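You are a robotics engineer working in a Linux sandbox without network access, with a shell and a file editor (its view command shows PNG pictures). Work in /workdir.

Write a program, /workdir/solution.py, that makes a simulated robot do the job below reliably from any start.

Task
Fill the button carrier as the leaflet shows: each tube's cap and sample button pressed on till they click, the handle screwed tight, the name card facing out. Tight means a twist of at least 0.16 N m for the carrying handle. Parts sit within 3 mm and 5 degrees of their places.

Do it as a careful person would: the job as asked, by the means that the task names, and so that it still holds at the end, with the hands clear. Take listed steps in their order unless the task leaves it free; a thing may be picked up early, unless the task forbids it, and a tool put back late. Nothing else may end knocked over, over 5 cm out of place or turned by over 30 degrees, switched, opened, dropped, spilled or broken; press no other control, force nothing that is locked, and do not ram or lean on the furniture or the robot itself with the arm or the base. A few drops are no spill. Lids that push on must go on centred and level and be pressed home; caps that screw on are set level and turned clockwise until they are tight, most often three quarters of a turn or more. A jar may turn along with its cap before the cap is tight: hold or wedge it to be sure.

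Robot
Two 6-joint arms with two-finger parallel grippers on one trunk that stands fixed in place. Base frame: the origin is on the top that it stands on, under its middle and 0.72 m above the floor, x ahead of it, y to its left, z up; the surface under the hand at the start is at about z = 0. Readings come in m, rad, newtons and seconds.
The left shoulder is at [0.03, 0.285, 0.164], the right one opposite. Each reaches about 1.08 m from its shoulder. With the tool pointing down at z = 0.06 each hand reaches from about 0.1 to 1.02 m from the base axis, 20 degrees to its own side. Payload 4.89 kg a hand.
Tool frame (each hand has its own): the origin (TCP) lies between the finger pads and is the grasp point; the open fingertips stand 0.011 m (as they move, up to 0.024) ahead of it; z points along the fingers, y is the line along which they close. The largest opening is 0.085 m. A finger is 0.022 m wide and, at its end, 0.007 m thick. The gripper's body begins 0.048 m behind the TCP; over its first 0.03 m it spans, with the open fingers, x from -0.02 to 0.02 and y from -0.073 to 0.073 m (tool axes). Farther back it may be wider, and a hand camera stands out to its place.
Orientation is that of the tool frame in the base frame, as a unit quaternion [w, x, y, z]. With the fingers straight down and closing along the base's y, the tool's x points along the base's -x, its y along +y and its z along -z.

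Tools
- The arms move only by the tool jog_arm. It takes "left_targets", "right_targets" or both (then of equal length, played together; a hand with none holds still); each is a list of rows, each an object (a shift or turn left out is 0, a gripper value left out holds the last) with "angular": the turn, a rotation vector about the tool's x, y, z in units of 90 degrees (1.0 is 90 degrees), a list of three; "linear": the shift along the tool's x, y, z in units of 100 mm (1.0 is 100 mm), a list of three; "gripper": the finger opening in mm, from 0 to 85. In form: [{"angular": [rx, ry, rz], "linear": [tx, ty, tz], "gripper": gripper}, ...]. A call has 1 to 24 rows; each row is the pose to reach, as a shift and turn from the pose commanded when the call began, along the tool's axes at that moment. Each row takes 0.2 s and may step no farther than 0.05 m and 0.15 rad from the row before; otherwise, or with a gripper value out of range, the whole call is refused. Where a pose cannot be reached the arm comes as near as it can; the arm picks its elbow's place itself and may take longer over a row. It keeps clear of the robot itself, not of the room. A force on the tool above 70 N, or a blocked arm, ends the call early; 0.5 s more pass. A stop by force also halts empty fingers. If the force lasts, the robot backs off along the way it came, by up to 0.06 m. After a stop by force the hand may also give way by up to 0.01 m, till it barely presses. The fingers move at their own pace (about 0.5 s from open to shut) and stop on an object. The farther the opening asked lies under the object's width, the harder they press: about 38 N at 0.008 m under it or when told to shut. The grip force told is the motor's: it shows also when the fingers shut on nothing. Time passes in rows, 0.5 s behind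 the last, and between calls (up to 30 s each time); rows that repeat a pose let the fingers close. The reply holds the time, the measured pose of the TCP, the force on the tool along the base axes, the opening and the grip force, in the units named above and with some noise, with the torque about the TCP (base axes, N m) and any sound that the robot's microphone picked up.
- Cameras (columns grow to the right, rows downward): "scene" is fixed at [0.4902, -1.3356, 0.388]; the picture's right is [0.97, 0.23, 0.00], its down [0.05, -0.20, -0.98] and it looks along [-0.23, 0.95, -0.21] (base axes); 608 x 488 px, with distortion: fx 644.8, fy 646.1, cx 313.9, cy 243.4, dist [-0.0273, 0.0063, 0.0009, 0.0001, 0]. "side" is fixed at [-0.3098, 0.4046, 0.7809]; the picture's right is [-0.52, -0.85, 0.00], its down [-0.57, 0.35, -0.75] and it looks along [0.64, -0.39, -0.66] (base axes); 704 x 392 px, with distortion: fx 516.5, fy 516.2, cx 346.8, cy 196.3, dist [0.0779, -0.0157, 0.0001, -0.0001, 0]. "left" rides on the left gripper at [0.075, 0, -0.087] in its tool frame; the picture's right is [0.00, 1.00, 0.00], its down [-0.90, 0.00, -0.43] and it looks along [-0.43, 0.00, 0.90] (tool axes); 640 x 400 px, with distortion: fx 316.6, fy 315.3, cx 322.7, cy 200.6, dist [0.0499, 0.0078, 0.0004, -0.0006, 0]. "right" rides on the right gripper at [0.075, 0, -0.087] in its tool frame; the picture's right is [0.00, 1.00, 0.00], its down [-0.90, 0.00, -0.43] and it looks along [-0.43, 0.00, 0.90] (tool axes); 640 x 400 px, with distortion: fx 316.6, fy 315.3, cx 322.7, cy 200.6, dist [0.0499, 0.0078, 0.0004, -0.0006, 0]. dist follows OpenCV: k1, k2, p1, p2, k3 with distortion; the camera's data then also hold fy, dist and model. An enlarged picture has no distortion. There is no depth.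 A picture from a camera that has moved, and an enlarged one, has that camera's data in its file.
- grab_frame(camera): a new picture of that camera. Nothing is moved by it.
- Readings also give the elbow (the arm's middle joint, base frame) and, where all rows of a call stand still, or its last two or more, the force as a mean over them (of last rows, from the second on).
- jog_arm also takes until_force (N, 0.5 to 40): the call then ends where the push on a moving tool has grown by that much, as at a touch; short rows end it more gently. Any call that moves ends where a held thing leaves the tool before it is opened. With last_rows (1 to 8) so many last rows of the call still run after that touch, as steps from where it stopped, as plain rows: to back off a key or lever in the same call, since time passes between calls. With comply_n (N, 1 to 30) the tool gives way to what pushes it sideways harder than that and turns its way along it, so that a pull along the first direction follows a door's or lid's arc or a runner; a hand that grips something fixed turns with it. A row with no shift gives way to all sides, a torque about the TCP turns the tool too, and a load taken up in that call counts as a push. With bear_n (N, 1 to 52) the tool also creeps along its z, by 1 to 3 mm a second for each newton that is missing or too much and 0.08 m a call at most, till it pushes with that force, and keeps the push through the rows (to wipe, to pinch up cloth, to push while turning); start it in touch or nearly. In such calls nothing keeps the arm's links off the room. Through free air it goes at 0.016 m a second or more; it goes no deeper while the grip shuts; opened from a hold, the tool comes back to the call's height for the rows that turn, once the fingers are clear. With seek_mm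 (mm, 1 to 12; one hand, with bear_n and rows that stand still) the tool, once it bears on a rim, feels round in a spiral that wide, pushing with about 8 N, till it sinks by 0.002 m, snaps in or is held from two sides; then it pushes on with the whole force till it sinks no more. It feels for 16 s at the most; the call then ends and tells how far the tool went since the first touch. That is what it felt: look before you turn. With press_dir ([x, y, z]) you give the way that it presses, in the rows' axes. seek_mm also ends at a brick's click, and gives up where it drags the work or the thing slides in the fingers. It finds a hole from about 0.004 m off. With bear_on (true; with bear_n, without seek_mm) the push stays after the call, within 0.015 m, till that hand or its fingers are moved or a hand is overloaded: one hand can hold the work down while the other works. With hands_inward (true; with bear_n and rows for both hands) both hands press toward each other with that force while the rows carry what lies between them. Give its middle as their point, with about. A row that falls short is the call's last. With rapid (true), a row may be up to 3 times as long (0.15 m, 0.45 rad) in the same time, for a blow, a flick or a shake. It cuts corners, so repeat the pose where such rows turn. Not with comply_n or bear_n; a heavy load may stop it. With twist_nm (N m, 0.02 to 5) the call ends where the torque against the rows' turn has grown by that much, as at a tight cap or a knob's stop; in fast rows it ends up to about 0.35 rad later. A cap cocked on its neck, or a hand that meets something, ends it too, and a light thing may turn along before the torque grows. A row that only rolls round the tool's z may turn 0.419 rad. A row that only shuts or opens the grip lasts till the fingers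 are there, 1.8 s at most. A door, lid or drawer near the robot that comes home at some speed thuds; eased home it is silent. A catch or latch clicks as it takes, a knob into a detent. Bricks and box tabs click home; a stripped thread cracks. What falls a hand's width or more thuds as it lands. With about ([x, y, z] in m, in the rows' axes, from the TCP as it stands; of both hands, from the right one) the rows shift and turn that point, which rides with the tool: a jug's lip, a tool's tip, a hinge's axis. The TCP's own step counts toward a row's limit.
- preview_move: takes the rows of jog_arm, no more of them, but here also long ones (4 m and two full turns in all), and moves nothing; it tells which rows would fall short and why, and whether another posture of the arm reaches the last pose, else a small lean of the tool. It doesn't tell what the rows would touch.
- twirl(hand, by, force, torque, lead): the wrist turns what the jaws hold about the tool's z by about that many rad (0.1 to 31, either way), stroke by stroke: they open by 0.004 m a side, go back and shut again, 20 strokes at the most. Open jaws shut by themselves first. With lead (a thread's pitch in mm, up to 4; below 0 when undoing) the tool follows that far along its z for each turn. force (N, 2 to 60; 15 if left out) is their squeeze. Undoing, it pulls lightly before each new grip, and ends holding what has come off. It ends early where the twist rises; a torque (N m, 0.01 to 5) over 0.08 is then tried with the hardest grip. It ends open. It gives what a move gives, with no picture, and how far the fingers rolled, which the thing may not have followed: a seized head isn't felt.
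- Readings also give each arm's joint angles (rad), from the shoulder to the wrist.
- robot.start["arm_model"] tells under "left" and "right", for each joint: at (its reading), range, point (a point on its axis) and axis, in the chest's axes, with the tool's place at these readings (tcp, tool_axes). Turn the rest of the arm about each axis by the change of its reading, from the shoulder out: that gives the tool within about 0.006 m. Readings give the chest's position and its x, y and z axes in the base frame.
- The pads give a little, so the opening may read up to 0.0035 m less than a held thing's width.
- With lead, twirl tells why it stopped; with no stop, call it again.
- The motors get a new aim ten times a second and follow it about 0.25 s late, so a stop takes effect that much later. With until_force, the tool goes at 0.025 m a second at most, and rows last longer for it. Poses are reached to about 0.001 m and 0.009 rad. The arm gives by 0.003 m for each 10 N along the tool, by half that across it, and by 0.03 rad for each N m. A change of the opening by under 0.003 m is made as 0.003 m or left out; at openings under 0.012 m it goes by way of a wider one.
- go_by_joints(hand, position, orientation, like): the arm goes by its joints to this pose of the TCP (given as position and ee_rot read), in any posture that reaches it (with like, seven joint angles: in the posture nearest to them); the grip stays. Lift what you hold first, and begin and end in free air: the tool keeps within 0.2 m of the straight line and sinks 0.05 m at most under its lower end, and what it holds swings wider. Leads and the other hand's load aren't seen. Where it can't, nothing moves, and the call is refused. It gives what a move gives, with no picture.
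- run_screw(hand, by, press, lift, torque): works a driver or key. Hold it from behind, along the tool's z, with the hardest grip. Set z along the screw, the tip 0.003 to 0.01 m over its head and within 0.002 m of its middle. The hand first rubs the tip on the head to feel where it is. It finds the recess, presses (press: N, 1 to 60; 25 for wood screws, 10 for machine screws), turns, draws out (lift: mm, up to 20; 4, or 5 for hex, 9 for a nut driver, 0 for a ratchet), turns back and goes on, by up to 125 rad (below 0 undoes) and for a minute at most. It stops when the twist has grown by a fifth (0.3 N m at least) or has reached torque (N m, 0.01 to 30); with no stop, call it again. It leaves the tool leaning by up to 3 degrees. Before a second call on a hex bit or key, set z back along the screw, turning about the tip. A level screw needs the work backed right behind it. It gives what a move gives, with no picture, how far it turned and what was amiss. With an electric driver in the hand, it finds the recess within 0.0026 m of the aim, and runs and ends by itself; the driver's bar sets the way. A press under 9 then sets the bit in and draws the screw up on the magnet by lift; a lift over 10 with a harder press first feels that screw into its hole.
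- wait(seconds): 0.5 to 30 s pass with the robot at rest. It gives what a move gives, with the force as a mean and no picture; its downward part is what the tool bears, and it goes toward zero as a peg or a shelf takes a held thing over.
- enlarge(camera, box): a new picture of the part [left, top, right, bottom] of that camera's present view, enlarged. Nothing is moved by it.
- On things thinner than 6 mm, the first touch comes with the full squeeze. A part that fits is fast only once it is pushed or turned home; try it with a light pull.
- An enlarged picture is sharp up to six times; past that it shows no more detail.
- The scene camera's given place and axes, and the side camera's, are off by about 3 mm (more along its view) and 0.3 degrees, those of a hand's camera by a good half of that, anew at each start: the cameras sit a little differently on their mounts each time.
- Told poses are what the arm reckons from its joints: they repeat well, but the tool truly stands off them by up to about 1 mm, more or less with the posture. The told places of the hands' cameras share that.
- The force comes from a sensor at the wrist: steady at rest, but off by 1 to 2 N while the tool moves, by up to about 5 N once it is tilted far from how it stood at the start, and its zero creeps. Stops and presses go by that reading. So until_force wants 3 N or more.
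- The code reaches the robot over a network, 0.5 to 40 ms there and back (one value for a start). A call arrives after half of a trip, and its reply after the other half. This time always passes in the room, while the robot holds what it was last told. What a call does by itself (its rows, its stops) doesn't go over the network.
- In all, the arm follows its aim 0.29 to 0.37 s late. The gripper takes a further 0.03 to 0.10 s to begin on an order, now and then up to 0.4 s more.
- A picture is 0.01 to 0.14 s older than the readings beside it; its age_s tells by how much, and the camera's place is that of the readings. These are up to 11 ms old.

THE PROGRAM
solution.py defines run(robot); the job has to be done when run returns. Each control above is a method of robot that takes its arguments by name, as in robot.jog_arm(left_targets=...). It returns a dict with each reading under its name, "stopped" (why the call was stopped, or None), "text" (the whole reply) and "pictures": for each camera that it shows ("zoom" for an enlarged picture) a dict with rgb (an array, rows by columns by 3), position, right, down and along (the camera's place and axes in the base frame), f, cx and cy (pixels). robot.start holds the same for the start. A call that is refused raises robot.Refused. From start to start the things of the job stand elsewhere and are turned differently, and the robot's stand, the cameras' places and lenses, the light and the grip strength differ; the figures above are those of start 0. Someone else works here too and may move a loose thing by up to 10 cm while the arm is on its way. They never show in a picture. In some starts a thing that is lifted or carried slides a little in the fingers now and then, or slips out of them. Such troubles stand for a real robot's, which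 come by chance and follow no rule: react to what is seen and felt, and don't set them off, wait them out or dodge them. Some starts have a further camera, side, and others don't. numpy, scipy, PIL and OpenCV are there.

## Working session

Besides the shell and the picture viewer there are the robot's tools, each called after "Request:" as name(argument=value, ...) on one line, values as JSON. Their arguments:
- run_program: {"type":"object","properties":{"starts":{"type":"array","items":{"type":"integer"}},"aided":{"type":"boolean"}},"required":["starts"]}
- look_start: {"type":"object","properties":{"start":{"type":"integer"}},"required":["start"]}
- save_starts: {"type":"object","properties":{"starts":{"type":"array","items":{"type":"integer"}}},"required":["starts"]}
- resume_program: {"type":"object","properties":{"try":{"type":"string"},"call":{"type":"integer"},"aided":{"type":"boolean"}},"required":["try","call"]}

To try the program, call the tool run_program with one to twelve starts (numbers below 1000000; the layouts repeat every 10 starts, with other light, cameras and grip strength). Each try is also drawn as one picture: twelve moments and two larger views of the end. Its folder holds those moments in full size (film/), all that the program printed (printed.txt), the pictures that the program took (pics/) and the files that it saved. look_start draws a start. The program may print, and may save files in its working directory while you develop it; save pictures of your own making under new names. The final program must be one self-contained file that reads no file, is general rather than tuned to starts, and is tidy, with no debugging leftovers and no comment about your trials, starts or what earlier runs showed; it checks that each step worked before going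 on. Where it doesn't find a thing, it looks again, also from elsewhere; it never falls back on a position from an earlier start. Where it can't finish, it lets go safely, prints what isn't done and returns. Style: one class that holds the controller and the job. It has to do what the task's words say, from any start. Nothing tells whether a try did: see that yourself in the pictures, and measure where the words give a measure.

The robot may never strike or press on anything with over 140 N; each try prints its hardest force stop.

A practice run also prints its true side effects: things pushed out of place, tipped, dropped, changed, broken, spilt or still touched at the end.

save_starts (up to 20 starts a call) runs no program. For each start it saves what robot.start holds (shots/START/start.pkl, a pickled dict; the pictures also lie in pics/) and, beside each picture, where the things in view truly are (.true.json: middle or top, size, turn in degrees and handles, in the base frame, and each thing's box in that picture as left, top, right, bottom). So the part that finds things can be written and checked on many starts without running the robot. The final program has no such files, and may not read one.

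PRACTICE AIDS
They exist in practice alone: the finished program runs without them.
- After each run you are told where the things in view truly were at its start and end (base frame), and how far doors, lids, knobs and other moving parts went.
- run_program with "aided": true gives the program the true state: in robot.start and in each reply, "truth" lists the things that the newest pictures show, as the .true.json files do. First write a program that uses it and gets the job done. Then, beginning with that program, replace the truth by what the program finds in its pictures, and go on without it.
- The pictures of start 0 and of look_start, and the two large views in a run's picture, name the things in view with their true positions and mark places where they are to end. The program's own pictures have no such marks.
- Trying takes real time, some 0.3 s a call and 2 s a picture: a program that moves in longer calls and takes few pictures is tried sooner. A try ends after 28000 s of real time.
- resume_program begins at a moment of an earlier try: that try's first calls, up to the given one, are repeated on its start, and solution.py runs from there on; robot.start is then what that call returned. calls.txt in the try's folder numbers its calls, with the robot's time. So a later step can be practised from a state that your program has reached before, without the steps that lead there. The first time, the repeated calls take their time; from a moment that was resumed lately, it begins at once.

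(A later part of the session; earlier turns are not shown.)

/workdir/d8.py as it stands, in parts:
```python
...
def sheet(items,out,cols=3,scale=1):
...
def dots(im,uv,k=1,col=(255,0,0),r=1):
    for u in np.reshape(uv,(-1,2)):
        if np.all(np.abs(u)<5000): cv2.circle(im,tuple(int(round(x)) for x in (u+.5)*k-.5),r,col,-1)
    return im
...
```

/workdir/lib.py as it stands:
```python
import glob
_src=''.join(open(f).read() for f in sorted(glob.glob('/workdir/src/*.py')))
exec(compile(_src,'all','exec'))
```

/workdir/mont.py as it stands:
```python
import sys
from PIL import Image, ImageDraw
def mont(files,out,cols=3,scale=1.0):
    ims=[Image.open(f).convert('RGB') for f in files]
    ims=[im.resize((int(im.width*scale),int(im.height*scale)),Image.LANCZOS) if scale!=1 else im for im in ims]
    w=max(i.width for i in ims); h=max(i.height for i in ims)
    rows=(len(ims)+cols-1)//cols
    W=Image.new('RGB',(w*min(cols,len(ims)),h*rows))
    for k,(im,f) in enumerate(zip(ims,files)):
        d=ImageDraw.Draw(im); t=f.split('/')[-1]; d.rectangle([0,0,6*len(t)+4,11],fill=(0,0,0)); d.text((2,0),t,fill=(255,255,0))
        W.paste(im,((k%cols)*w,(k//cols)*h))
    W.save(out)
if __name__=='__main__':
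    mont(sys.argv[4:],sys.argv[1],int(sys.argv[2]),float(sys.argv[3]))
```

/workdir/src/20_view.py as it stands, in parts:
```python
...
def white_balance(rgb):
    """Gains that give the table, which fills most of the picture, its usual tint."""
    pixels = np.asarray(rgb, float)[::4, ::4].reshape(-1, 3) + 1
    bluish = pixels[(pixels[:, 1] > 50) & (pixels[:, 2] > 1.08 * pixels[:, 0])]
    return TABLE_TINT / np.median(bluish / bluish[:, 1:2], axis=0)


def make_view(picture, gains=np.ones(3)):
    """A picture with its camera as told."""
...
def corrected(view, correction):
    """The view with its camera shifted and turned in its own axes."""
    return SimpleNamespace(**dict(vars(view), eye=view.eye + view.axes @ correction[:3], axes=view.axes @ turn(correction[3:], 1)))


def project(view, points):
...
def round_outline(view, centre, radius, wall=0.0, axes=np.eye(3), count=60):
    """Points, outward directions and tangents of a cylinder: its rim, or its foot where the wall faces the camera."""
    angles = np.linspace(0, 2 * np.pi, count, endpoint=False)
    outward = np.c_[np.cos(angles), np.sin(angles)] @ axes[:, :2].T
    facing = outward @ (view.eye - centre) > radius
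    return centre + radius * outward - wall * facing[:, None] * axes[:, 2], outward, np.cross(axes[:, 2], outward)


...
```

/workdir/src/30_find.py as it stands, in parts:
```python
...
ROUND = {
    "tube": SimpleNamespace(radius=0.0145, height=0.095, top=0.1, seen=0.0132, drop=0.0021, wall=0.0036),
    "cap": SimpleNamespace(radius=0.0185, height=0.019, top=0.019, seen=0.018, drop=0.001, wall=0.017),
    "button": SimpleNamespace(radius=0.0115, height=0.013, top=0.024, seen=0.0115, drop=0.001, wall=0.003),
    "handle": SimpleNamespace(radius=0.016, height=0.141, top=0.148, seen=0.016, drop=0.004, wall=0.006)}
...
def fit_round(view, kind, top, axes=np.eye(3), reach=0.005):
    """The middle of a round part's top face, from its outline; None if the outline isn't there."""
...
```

```bash
cd /workdir; cut -c1-260 runs/010_start20/printed.txt | head -70
```

```text
[12] cal True (0.0009 0.0004 0.0004)
[16] cal True (0.0011 0.0009 0.0008)
[16] PICK pink tube left tilt 0 yaw [0 315] (0.0159 0.0818)
[20]  seen (0.2810 0.2873 0.1000) [0.8417 4.168] [[0.281 0.287 0.053] 0]
[22]    settle [[-0.18, 0.1, 0.14, 0.28]]
[27]    settle [[0.62, -0.7, 0.04, 0.67], [-0.88, -0.2, 0.24, 0.2], [0.02, 0.1, 0.14, 0.2]]
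[27]  down True (0.0000 0.0001 0.0001) (0.0001 0.0003 0.0000) [0.85 3.13]
[33]  grip 0.0287 5.8 (0.6 -0.5000 0.6)
[35]  lift True None 0.0287 (0.6 -0.3000 -1.0)
[35]  inhand (-0.0003 0.0002 0.0000) -4.62e-05 [0.925 3.221] exp (0.2810 0.2877 0.1495) [[0.281 0.288 0.102] 0]
[40]  carrier (0.2103 -0.0242 -0.0017) [0.5146 2.502]
[40]  inhand (0.0001 0.0004 0.0000) -6.508e-05 [0.8167 3.066] exp (0.2495 0.0415 0.1458) [[0.249 0.041 0.098] 1]
[43]    settle [[-0.26, 0.14, 0.1, 0.41], [-0.36, 0.24, 0.1, 0.12], [0.24, -0.56, -0.2, 0.03]]
[46]   in (0.2521 0.0430 0.0941) (0.4000 0.0000 -0.3000) 0.0287 stopped in row 10 (left hand): the force on the tool changed | []
[46]  top (0.2526 0.0434 0.1024)
[48]  after (0.2536 0.0421 0.1000) (0.2524 0.0437 0.1000) [[0.252 0.043 0.056] 0]
[48] PICK teal tube left tilt 0 yaw [345 300] (0.0468 0.0612)
[53]  seen (0.2630 0.2218 0.1000) [0.8167 3.672] [[0.263 0.221 0.053] 0]
[57]    settle [[-0.38, 0.26, 0.44, 0.18], [0.72, -0.24, -0.26, 0.29], [-0.28, 0.26, 0.64, 0.18]]
[62]    settle [[0.22, -0.74, -0.16, 0.29], [-0.48, 0.26, 0.04, 0.18], [0.52, 0.76, -0.16, 0.18]]
[62]  down True (0.0005 0.0008 -0.0002) (0.0006 -0.0002 0.0000) [0.8167 3.392]
[64]  grip 0.0287 20.1 (0.3000 -0.1000 0.6)
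[66]  lift True None 0.0287 (0.2000 -0.3000 -0.8)
[66]  inhand (0.0001 0.0011 0.0000) -0.0001696 [0.8417 3.06] exp (0.2626 0.2215 0.1506) [[0.263 0.222 0.103] 0]
[71]  carrier (0.2105 -0.0244 -0.0015) [0.5029 3.477]
[71]  inhand (-0.0008 0.0003 -0.0000) 8.085e-05 [0.8083 2.723] exp (0.2534 -0.0922 0.1441) [[0.253 -0.092 0.097] 0]
[72]    settle [[0.0, -0.16, 0.1, 0.54]]
[75]   in (0.2521 -0.0928 0.0946) (0.6 -0.2000 1.8) 0.0287 stopped in row 10 (left hand): the force on the tool changed | []
[75]  top (0.2527 -0.0930 0.1030)
[78]  after (0.2530 -0.0940 0.1000) (0.2524 -0.0924 0.1000) [[0.252 -0.092 0.056] 0]
[78] PICK pink cap left tilt 0 yaw [285 300] (0.0174 0.0614)
[85]  seen (0.2245 -0.2893 0.0190) [1 5.136] [[0.224 -0.29 0.01] 0]
[88]    settle [[0.23, 0.66, -0.31, 0.12], [0.63, -0.34, -0.31, 0.57], [-0.37, 0.06, 0.29, 0.21]]
[93]    settle [[0.43, 0.46, 0.19, 0.21], [0.53, -0.44, -0.61, 0.37], [-0.87, 0.26, 0.09, 0.4]]
[93]  down True (-0.0009 0.0003 0.0001) (0.0002 -0.0001 0.0000) [1 7.519]
[95]  grip 0.0367 20.1 (0.7 0.1000 0.7)
[97]  lift True None 0.0367 (0.4000 0.0000 -0.5000)
[105]  tube (0.2531 0.0422 0.1000) [0.85 4.485] [[0.252 0.043 0.056] 0]
[105]  inhand (0.0003 -0.0002 -0.0000) -5.717e-05 [0.85 6.028] exp (0.2519 0.0438 0.1893) [[0.251 0.044 0.18] 0]
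[109]    settle [[0.51, 0.38, 0.6, 0.27], [-0.29, -0.12, -0.4, 0.34], [-0.29, -0.12, -0.5, 0.53]]
[111]   touch (0.2530 0.0419 0.1191) (0.3000 0.2000 1.1) 0.0367 stopped in row 8 (left hand): the force on the tool changed  | []
[111]  top (0.2535 0.0419 0.1120)
[112]   bear10 (0.2532 0.0416 0.1189) (-0.5000 1.2 9.3) 0.0367  | []
[112]  top (0.2537 0.0416 0.1118)
[114]   bear20 (0.2538 0.0417 0.1167) (-1.4 1.4 16.4) 0.0367  | []
[114]  top (0.2543 0.0417 0.1096)
[115]   bear30 (0.2535 0.0415 0.1062) (-0.2000 0.6 16.7) 0.0367  | []
[115]  top (0.2540 0.0415 0.0991)
[117]   bear45 (0.2535 0.0410 0.0844) (0.0000 0.2000 12.8) 0.0374  | []
[117]  top (0.2540 0.0410 0.0773)
[117]  inhand None 1.922e-06 [0.3167 1.705] exp (0.2540 0.0410 0.0773) [[0.253 0.042 0.102] 0]
[120]  after (0.2548 0.0396 0.1060) (0.2531 0.0422 0.1060) [[0.253 0.042 0.102] 0]
[120] PICK teal cap left tilt 0 yaw [285 285] (0.0128 0.0614)
[132]  seen (0.2326 -0.1689 0.0190) [0.9833 5.57] [[0.232 -0.169 0.01] 0]
[135]    settle [[0.58, -0.18, 0.19, 0.53], [0.58, -0.08, 0.19, 0.2], [-0.22, -0.78, -0.01, 0.28]]
[140]    settle [[0.18, -0.08, 0.29, 0.16], [0.18, -0.08, 0.19, 0.47]]
[140]  down True (0.0002 -0.0001 0.0002) (0.0001 0.0002 0.0000) [0.9833 6.766]
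[141]  grip 0.0364 20.6 (0.6 0.1000 0.6)
[144]  lift True None 0.0364 (0.1000 -0.5000 -0.5000)
[146]  tube (0.2525 -0.0938 0.1000) [0.8583 3.998] [[0.252 -0.092 0.056] 0]
[146]  inhand (0.0002 0.0002 0.0000) -5.295e-06 [0.9 7.456] exp (0.2525 -0.0935 0.1903) [[0.252 -0.093 0.181] 1]
[148]    settle [[0.08, 0.28, 0.0, 0.2]]
[150]   touch (0.2523 -0.0937 0.1186) (0.1000 -0.2000 1.5) 0.0364 stopped in row 9 (left hand): the force on the tool changed  | []
[150]  top (0.2523 -0.0934 0.1113)
[151]   bear10 (0.2525 -0.0943 0.1179) (-0.2000 1.5 10.2) 0.0364  | []
[151]  top (0.2525 -0.0940 0.1106)
[153]   bear20 (0.2530 -0.0946 0.1152) (-0.7 1.1 15.9) 0.0364  | [heard: snap]
[153]  top (0.2530 -0.0943 0.1079)
[154]   bear30 (0.2531 -0.0947 0.1040) (-0.2000 0.4000 15.5) 0.0357  | []
[154]  top (0.2531 -0.0944 0.0967)
```

```bash
cd /workdir; sed -n 20,30p runs/010_start20/calls.txt | cut -c1-200; sed -n 148,156p runs/010_start20/calls.txt | cut -c1-200;  P=runs/010_start20/pics; python3 mont.py v/a.png 4 0.7 $(ls $P/*.png | tail -12)
```

```text
20 25.9 s jog_arm
21 26.9 s jog_arm
22 27.0 s enlarge
23 32.9 s jog_arm
24 35.1 s jog_arm
25 35.1 s enlarge
26 39.7 s jog_arm
27 39.7 s grab_frame
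28 39.9 s enlarge
29 41.0 s jog_arm
30 42.0 s jog_arm
148 206.5 s jog_arm
149 207.6 s jog_arm
150 208.6 s jog_arm
151 208.6 s enlarge
152 214.5 s jog_arm
153 216.8 s jog_arm
154 219.2 s jog_arm
155 219.3 s enlarge
156 219.3 s enlarge
```

View /workdir/v/a.png

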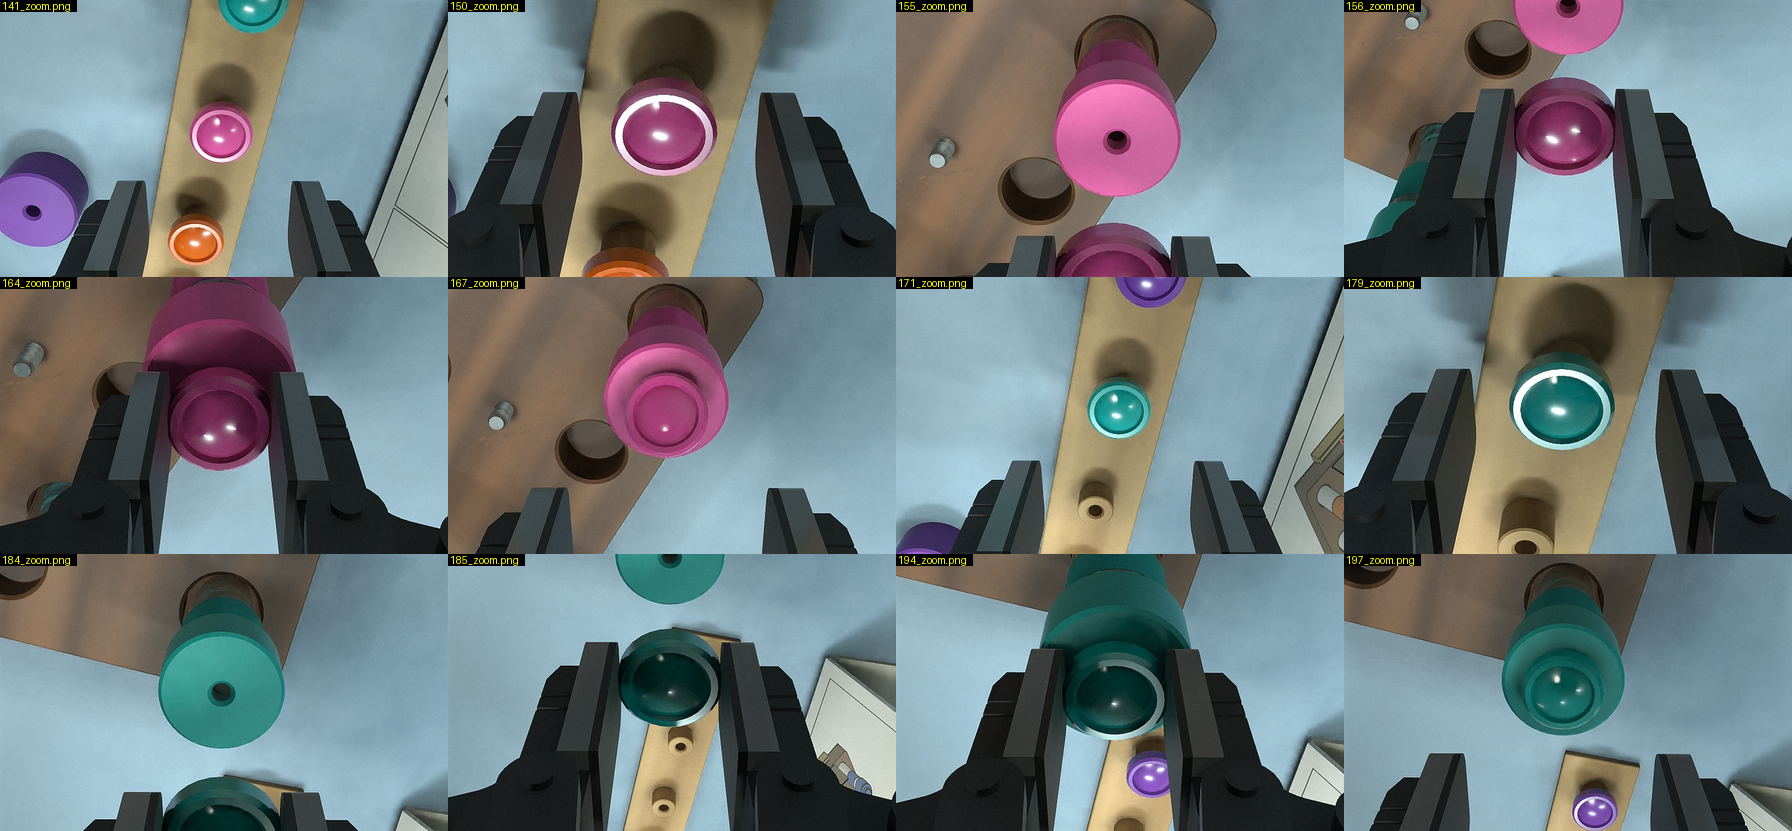

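```bash
cd /workdir; cat > t12.py <<'E'
from t7 import *
np.set_printoptions(precision=2,suppress=True,linewidth=190)
P='runs/010_start20/pics/'; import os; F=sorted(f for f in os.listdir(P) if f.endswith('png')); print(F[-34:])
g=white_balance(pic(P+[f for f in F if 'left' in f][1])['rgb'])
def V(f):
    d=pic(P+f+'_zoom.png'); return corrected(make_view(d,g),np.array([.0011,.0009,.0008,0,0,0])),d
L=(('141',(.3018,-.2963,.024)),('150',(.3018,-.2963,.024)),('171',(.2995,-.2465,.024)),('179',(.2995,-.2465,.024)),('156',(0.2522,0.0424,0.1832)),('185',(0.2524,-0.0935,0.1845)))
for drop,wall in ((0.001,0.003),(0.001,0.004),(0.001,0.005),(0.0005,0.005),(0.0005,0.006),(0.0,0.005),(0.0015,0.004)):
  ROUND['button'].drop=drop; ROUND['button'].wall=wall; print(drop,wall,end=': ')
  for f,t in L:
    v,d=V(f); r=fit_round(v,'button',np.array(t)); print(f,fit_round.last[0]*1e3,'%.2f %.1f'%(fit_round.last[1:]),end=' | ')
  print()
ROUND['button'].drop=0.0005;ROUND['button'].wall=0.005; ims=[]
for f,t in L[1:4:2]+L[4:]:
    v,d=V(f); r=fit_round(v,'button',np.array(t)); im=big(d['rgb'],3)
    dots(im,project(v,round_outline(v,r-0.0005*Z,0.0115,0.005)[0]),3,(255,255,0))
    for rr in (0.0107,0.0088): dots(im,project(v,round_outline(v,r,rr)[0]),3,(0,255,0))
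    u=(project(v,r)*3).astype(int); ims.append((f,im[u[1]-300:u[1]+220,u[0]-260:u[0]+260]))
sheet(ims,'v/a.png',4,0.85)
E
python3 t12.py | sed 's/np.float..//g; s/array//g'
```

```text
['030_zoom.png', '033_left.png', '034_zoom.png', '042_zoom.png', '046_zoom.png', '056_zoom.png', '059_zoom.png', '062_left.png', '063_zoom.png', '069_zoom.png', '074_zoom.png', '084_zoom.png', '091_zoom.png', '092_zoom.png', '102_zoom.png', '106_zoom.png', '111_zoom.png', '119_zoom.png', '124_zoom.png', '125_zoom.png', '133_zoom.png', '137_zoom.png', '141_zoom.png', '150_zoom.png', '155_zoom.png', '156_zoom.png', '164_zoom.png', '167_zoom.png', '171_zoom.png', '179_zoom.png', '184_zoom.png', '185_zoom.png', '194_zoom.png', '197_zoom.png']
0.001 0.003: 141 [ 0.6   0.4  -0.13] 0.80 2.8 | 150 [ 0.03  1.83 -0.6 ] 0.73 2.5 | 171 [ 0.24 -0.05 -0.48] 0.92 2.3 | 179 [ 0.53 -1.82 -0.92] 0.60 2.0 | 156 [-0.04  1.02 -0.07] 0.70 3.1 | 185 [ 0.37  1.88 -0.11] 0.82 2.8 | 
0.001 0.004: 141 [ 0.58  0.27 -0.22] 0.82 2.8 | 150 [ 0.39  0.88 -0.21] 0.68 2.7 | 171 [ 0.07  0.47 -0.13] 0.77 2.4 | 179 [ 0.03  0.87 -0.14] 0.75 2.4 | 156 [ 0.12  0.63 -0.18] 0.78 3.2 | 185 [ 0.46  1.58 -0.3 ] 0.83 2.8 | 
0.001 0.005: 141 [ 0.64  0.08 -0.36] 0.83 2.6 | 150 [ 0.48  0.55 -0.39] 0.78 2.3 | 171 [ 0.1   0.35 -0.21] 0.77 2.3 | 179 [ 0.94 -3.56 -0.42] 0.45 2.0 | 156 [ 0.24  0.33 -0.37] 0.92 2.4 | 185 [ 0.52  1.29 -0.46] 0.85 2.4 | 
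0.0005 0.005: 141 [ 0.58  0.31 -0.4 ] 0.83 2.5 | 150 [ 1.27 -3.26 -0.56] 0.50 2.0 | 171 [ 0.04  0.57 -0.25] 0.77 2.2 | 179 [ 0.86 -3.21 -0.47] 0.45 1.9 | 156 [ 0.07  0.63 -0.43] 0.90 2.2 | 185 [ 0.43  1.62 -0.52] 0.83 2.3 | 
0.0005 0.006: 141 [ 0.6   0.13 -0.51] 0.85 2.2 | 150 [ 0.5   0.58 -0.65] 0.83 1.9 | 171 [ 0.58 -1.23 -0.38] 0.48 2.0 | 179 [ 1.03 -4.   -0.29] 0.42 1.9 | 156 [ 0.17  0.36 -0.64] 0.95 2.0 | 185 [ 0.49  1.34 -0.7 ] 0.90 2.2 | 
0.0 0.005: 141 [ 0.51  0.54 -0.44] 0.83 2.4 | 150 [ 1.19 -2.91 -0.61] 0.50 1.9 | 171 [-0.02  0.79 -0.29] 0.77 2.0 | 179 [ 0.78 -2.87 -0.52] 0.47 2.1 | 156 [-0.1   0.94 -0.49] 0.90 2.2 | 185 [ 0.36  1.96 -0.58] 0.88 2.3 | 
0.0015 0.004: 141 [ 0.64  0.04 -0.18] 0.82 2.8 | 150 [ 0.48  0.53 -0.13] 0.70 3.0 | 171 [ 0.13  0.26 -0.08] 0.75 2.5 | 179 [ 0.1   0.54 -0.09] 0.75 2.6 | 156 [ 0.29  0.33 -0.12] 0.78 3.3 | 185 [ 0.55  1.25 -0.23] 0.83 2.9 | Traceback (most recent call last):
  File "/workdir/t12.py", line 16, in <module>
    dots(im,project(v,round_outline(v,r-0.0005*Z,0.0115,0.005)[0]),3,(255,255,0))
                                      ~^~~~~~~~~
TypeError: unsupported operand type(s) for -: 'NoneType' and 'float'
```

View /workdir/v/a.png

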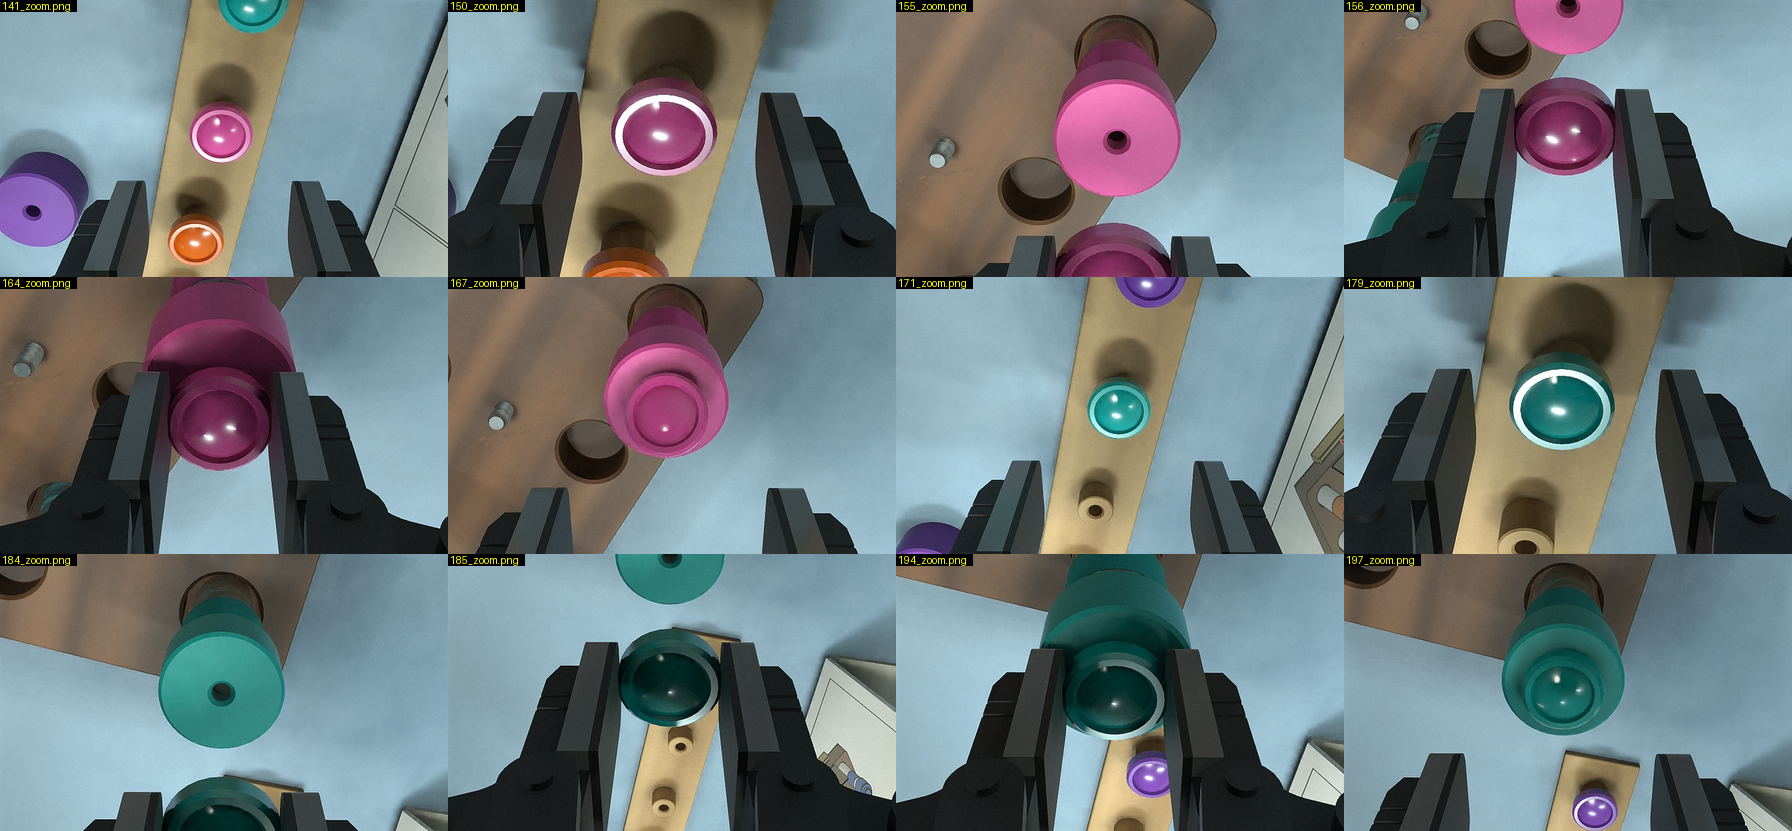

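```bash
cd /workdir; ls; wc -l src/*.py exp1.py; cat src/00_head.py src/10_geom.py
```

```text
base0.py
d8.py
dev.py
exp1.py
exp_collect.py
lib.py
meas.py
mont.py
pics
runs
shots
solution.py
src
start0
t1.py
t10.py
t11.py
t12.py
t2.py
t3.py
t4.py
t5.py
t6.py
t7.py
t8.py
t9.py
v
   10 src/00_head.py
  181 src/10_geom.py
  176 src/20_view.py
  116 src/30_find.py
  262 src/50_motion.py
  154 exp1.py
  899 total
"""Fills the button carrier as its leaflet shows."""
import itertools
from types import SimpleNamespace

import cv2
import numpy as np
from numpy.linalg import norm
from scipy.optimize import least_squares, linear_sum_assignment
from scipy.sparse.csgraph import dijkstra
from scipy.spatial.transform import Rotation

# ---------------------------------------------------------------- geometry

X, Y, Z = np.eye(3)
DOWN = np.diag([-1.0, 1.0, -1.0])


def turn(axis, angle):
    return Rotation.from_rotvec(np.multiply(axis, angle)).as_matrix()


def unit(v):
    return v / np.maximum(norm(v, axis=-1, keepdims=True), 1e-12)


def wrap(angle):
    return (angle + np.pi) % (2 * np.pi) - np.pi


def at(p, z):
    """The point over p at the height z."""
    return np.array([p[0], p[1], z])


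def pointing_down(yaw, tilt=0.0):
    """Tool axes: fingers down, then tilted about the line they close along."""
    return turn(Z, yaw) @ DOWN @ turn(Y, tilt)


def solid(centre, half=(0, 0, 0), radius=0.0, rounding=0.0, axes=np.eye(3)):
    """A box that is widened sideways by radius and all round by rounding."""
    return np.r_[centre, half, radius, rounding, np.ravel(axes)]


def upright(p, radius, top, foot=0.0):
    return solid(at(p, (top + foot) / 2), (0, 0, (top - foot) / 2), radius)


def capsule(a, b, radius):
    a, b = np.asarray(a, float), np.asarray(b, float)
    z = unit(b - a)
    x = unit(np.cross(z, [0.31, 0.53, 0.79]))
    return solid((a + b) / 2, (0, 0, norm(b - a) / 2), 0, radius, np.c_[x, np.cross(z, x), z])


def distance_to(points, solids):
    """Distance of each point to the nearest of the solids."""
    best = np.full(points.shape[:-1], 9.0)
    for s in solids:
        d = np.abs((points - s[:3]) @ s[8:].reshape(3, 3)) - s[3:6]
        side = np.hypot(np.maximum(d[..., 0], 0), np.maximum(d[..., 1], 0)) - s[6]
        best = np.minimum(best, np.hypot(np.maximum(side, 0), np.maximum(d[..., 2], 0)) - s[7])
    return best


# ---------------------------------------------------------------- the arms

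SHOULDER_Z, UPPER_ARM, FOREARM, WRIST_OUT, WRIST_ON, TOOL_LENGTH = 0.164, 0.425, 0.392, 0.134, 0.1, 0.242
FOOT = np.array([0.06, -0.42, 0.0])
MIRROR = {"right": np.array([1.0, 1.0, 1.0]), "left": np.array([1.0, -1.0, 1.0])}
JOINT_LOW = np.array([-2.9, -1.55, 0.3, -1.05, 0.3, -2.98])
JOINT_HIGH = np.array([2.9, 1.85, 2.8, 4.6, 2.84, 2.98])
CAMERA_AT = np.array([0.075, 0.0, -0.087])
SIGHT = np.array([-0.259, 0.0, 0.966])
HANDS = ("left", "right")
OTHER = {"left": "right", "right": "left"}
LEVER = np.array([0.7, 0.7, 0.5, 0.3, 0.25, 0.1])
PARKED = np.array([[swing, -0.35, 1.45, 1.1, np.pi / 2, 0] for swing in (0.3, 0, -0.3, -0.6, -1.1, -1.7, -2.3, 0.7)])
POST = [upright((0, 0), 0.052, 0.085), solid((-0.025, 0, 0.097), (0.096, 0.03, 0.012)),
        capsule((-0.008, 0, 0.11), (-0.19, 0, 0.86), 0.022), solid((-0.13, 0, 0.87), (0.07, 0.06, 0.04))]


def arm_axes(q0):
    zero = np.zeros_like(q0)
    return np.stack([np.cos(q0), np.sin(q0), zero], -1), np.stack([-np.sin(q0), np.cos(q0), zero], -1)


def forward(hand, q):
    """TCP, tool axes and the links (end, end, radius) for rows of joint angles."""
    q = np.atleast_2d(q)
    ahead, out = arm_axes(q[:, 0])
    c = q.T[:, :, None]
    shoulder = FOOT + SHOULDER_Z * Z + 0 * ahead
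    elbow = shoulder + UPPER_ARM * (np.cos(c[1]) * Z + np.sin(c[1]) * ahead)
    wrist1 = elbow + FOREARM * (np.cos(c[1] + c[2]) * Z + np.sin(c[1] + c[2]) * ahead)
    pitch = c[1] + c[2] - c[3]
    link = np.cos(pitch) * ahead - np.sin(pitch) * Z
    wrist2 = wrist1 + WRIST_OUT * out
    wrist3 = wrist2 + WRIST_ON * link
    z = np.cos(c[4]) * out - np.sin(c[4]) * (np.cos(pitch) * Z + np.sin(pitch) * ahead)
    x = -np.cos(c[5]) * link - np.sin(c[5]) * np.cross(z, link)
    m = MIRROR[hand]
    links = [(shoulder - 0.15 * Z, shoulder + 0.01 * Z, 0.062),
             (shoulder + 0.04 * out, shoulder + 0.158 * out, 0.06),
             (shoulder + 0.138 * out, elbow + 0.138 * out, 0.052),
             (elbow + 0.027 * out, elbow + 0.15 * out, 0.06),
             (elbow + 0.007 * out, wrist1 + 0.007 * out, 0.042),
             (wrist1 - 0.015 * out, wrist2, 0.043),
             (wrist2 - 0.015 * link, wrist3, 0.043),
             (wrist3 - 0.02 * z, wrist3 + 0.11 * z, 0.043)]
    axes = np.stack([x * m, np.cross(z * m, x * m), z * m], -1)
    return (wrist3 + TOOL_LENGTH * z) * m, axes, [(a * m, b * m, r) for a, b, r in links]


def inverse(hand, tcp, axes):
    """Joint angles (elbow up) for rows of poses; NaN where there are none."""
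    m = MIRROR[hand]
    axes = np.reshape(axes, (-1, 3, 3))
    x, z = axes[:, :, 0] * m, axes[:, :, 2] * m
    wrist3 = np.atleast_2d(tcp) * m - TOOL_LENGTH * z - FOOT - SHOULDER_Z * Z
    x, z = x + 0 * wrist3, z + 0 * wrist3
    reach = np.hypot(wrist3[:, 0], wrist3[:, 1])
    q0 = wrap(np.arctan2(wrist3[:, 1], wrist3[:, 0]) - np.arcsin(np.minimum(WRIST_OUT / reach, 1)))
    ahead, out = arm_axes(q0)
    q4 = np.arccos(np.clip((z * out).sum(1), -1, 1))
    pitch = np.arctan2(-(z * ahead).sum(1), -z[:, 2])
    link = np.cos(pitch)[:, None] * ahead - np.sin(pitch)[:, None] * Z
    wrist1 = wrist3 - WRIST_ON * link
    far, high = (wrist1 * ahead).sum(1), wrist1[:, 2]
    bend = (far ** 2 + high ** 2 - UPPER_ARM ** 2 - FOREARM ** 2) / (2 * UPPER_ARM * FOREARM)
    q2 = np.arccos(np.clip(bend, -1, 1))
    q1 = np.arctan2(far, high) - np.arctan2(FOREARM * np.sin(q2), UPPER_ARM + FOREARM * np.cos(q2))
    q5 = np.arctan2(-(x * np.cross(z, link)).sum(1), -(x * link).sum(1))
    q = np.c_[q0, q1, q2, q1 + q2 - pitch, q4, q5]
    q[~joints_allowed(q) | (reach < WRIST_OUT + 0.03)] = np.nan
    return q


def joints_allowed(q):
    return np.all((q > JOINT_LOW) & (q < JOINT_HIGH), axis=-1)


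def tip_of(width):
    """How far the fingertips stand ahead of the TCP at this opening."""
    return np.sqrt(0.057 ** 2 - (width / 2 - 0.006) ** 2) - 0.0327


def gripper_balls(width):
    """The gripper as balls (x, y, z, radius) in the tool frame."""
    tip, half = tip_of(width), width / 2
    knuckle = np.array([half + 0.022, tip - 0.054])
    crank = np.array([0.056 + 0.12 * width, -0.064 - 0.3 * width])
    balls = [(0, 0, -0.066, 0.022), (0, 0, -0.118, 0.04), (0.083, 0, -0.1, 0.023),
             (0.056, 0, -0.115, 0.014), (-0.042, 0, -0.094, 0.02), (-0.042, 0, -0.112, 0.02)]
    for s in (-1, 1):
        balls += [(0, s * 0.021, -0.084, 0.023), (0, s * (half + 0.012), tip - 0.054, 0.013)]
        for x in (-0.006, 0.006):
            balls += [(x, s * (half + r), tip - d, r) for d, r in ((0.005, 0.005), (0.015, 0.0055), (0.026, 0.006), (0.037, 0.007))]
            balls += [(x, s * y, z, 0.008) for y, z in np.linspace(knuckle, crank, 5)]
    return np.array(balls)


def link_balls(links, spacing=0.04):
    """Links as balls: centres (rows, balls, 3) and radii."""
    centres, radii = [], []
    for a, b, r in links:
        t = np.linspace(0, 1, int(norm(b[0] - a[0]) / spacing) + 2)
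        centres.append(a[:, None] + (b - a)[:, None] * t[:, None])
        radii += [r] * len(t)
    return np.concatenate(centres, 1), np.array(radii)


def link_distance(points, link):
    a, b, r = link
    along = (b - a)[:, None]
    t = np.clip(((points - a[:, None]) * along).sum(-1) / (along ** 2).sum(-1), 0, 1)
    return norm(points - a[:, None] - t[..., None] * along, axis=-1) - r


def arm_solids(hand, q):
    tcp, axes, links = forward(hand, q)
    tcp, axes = tcp[0], axes[0]
    return [capsule(a[0], b[0], r) for a, b, r in links] + [
        solid(tcp + axes @ [0, 0, -0.05], (0.02, 0.07, 0.075), axes=axes),
        solid(tcp + axes @ [0.022, 0, -0.105], (0.08, 0.04, 0.025), axes=axes)]


def eased(count):
    """Fractions of a move that begins and ends gently."""
    t = np.arange(1, count + 1) / count
    return t * t * (3 - 2 * t)
```

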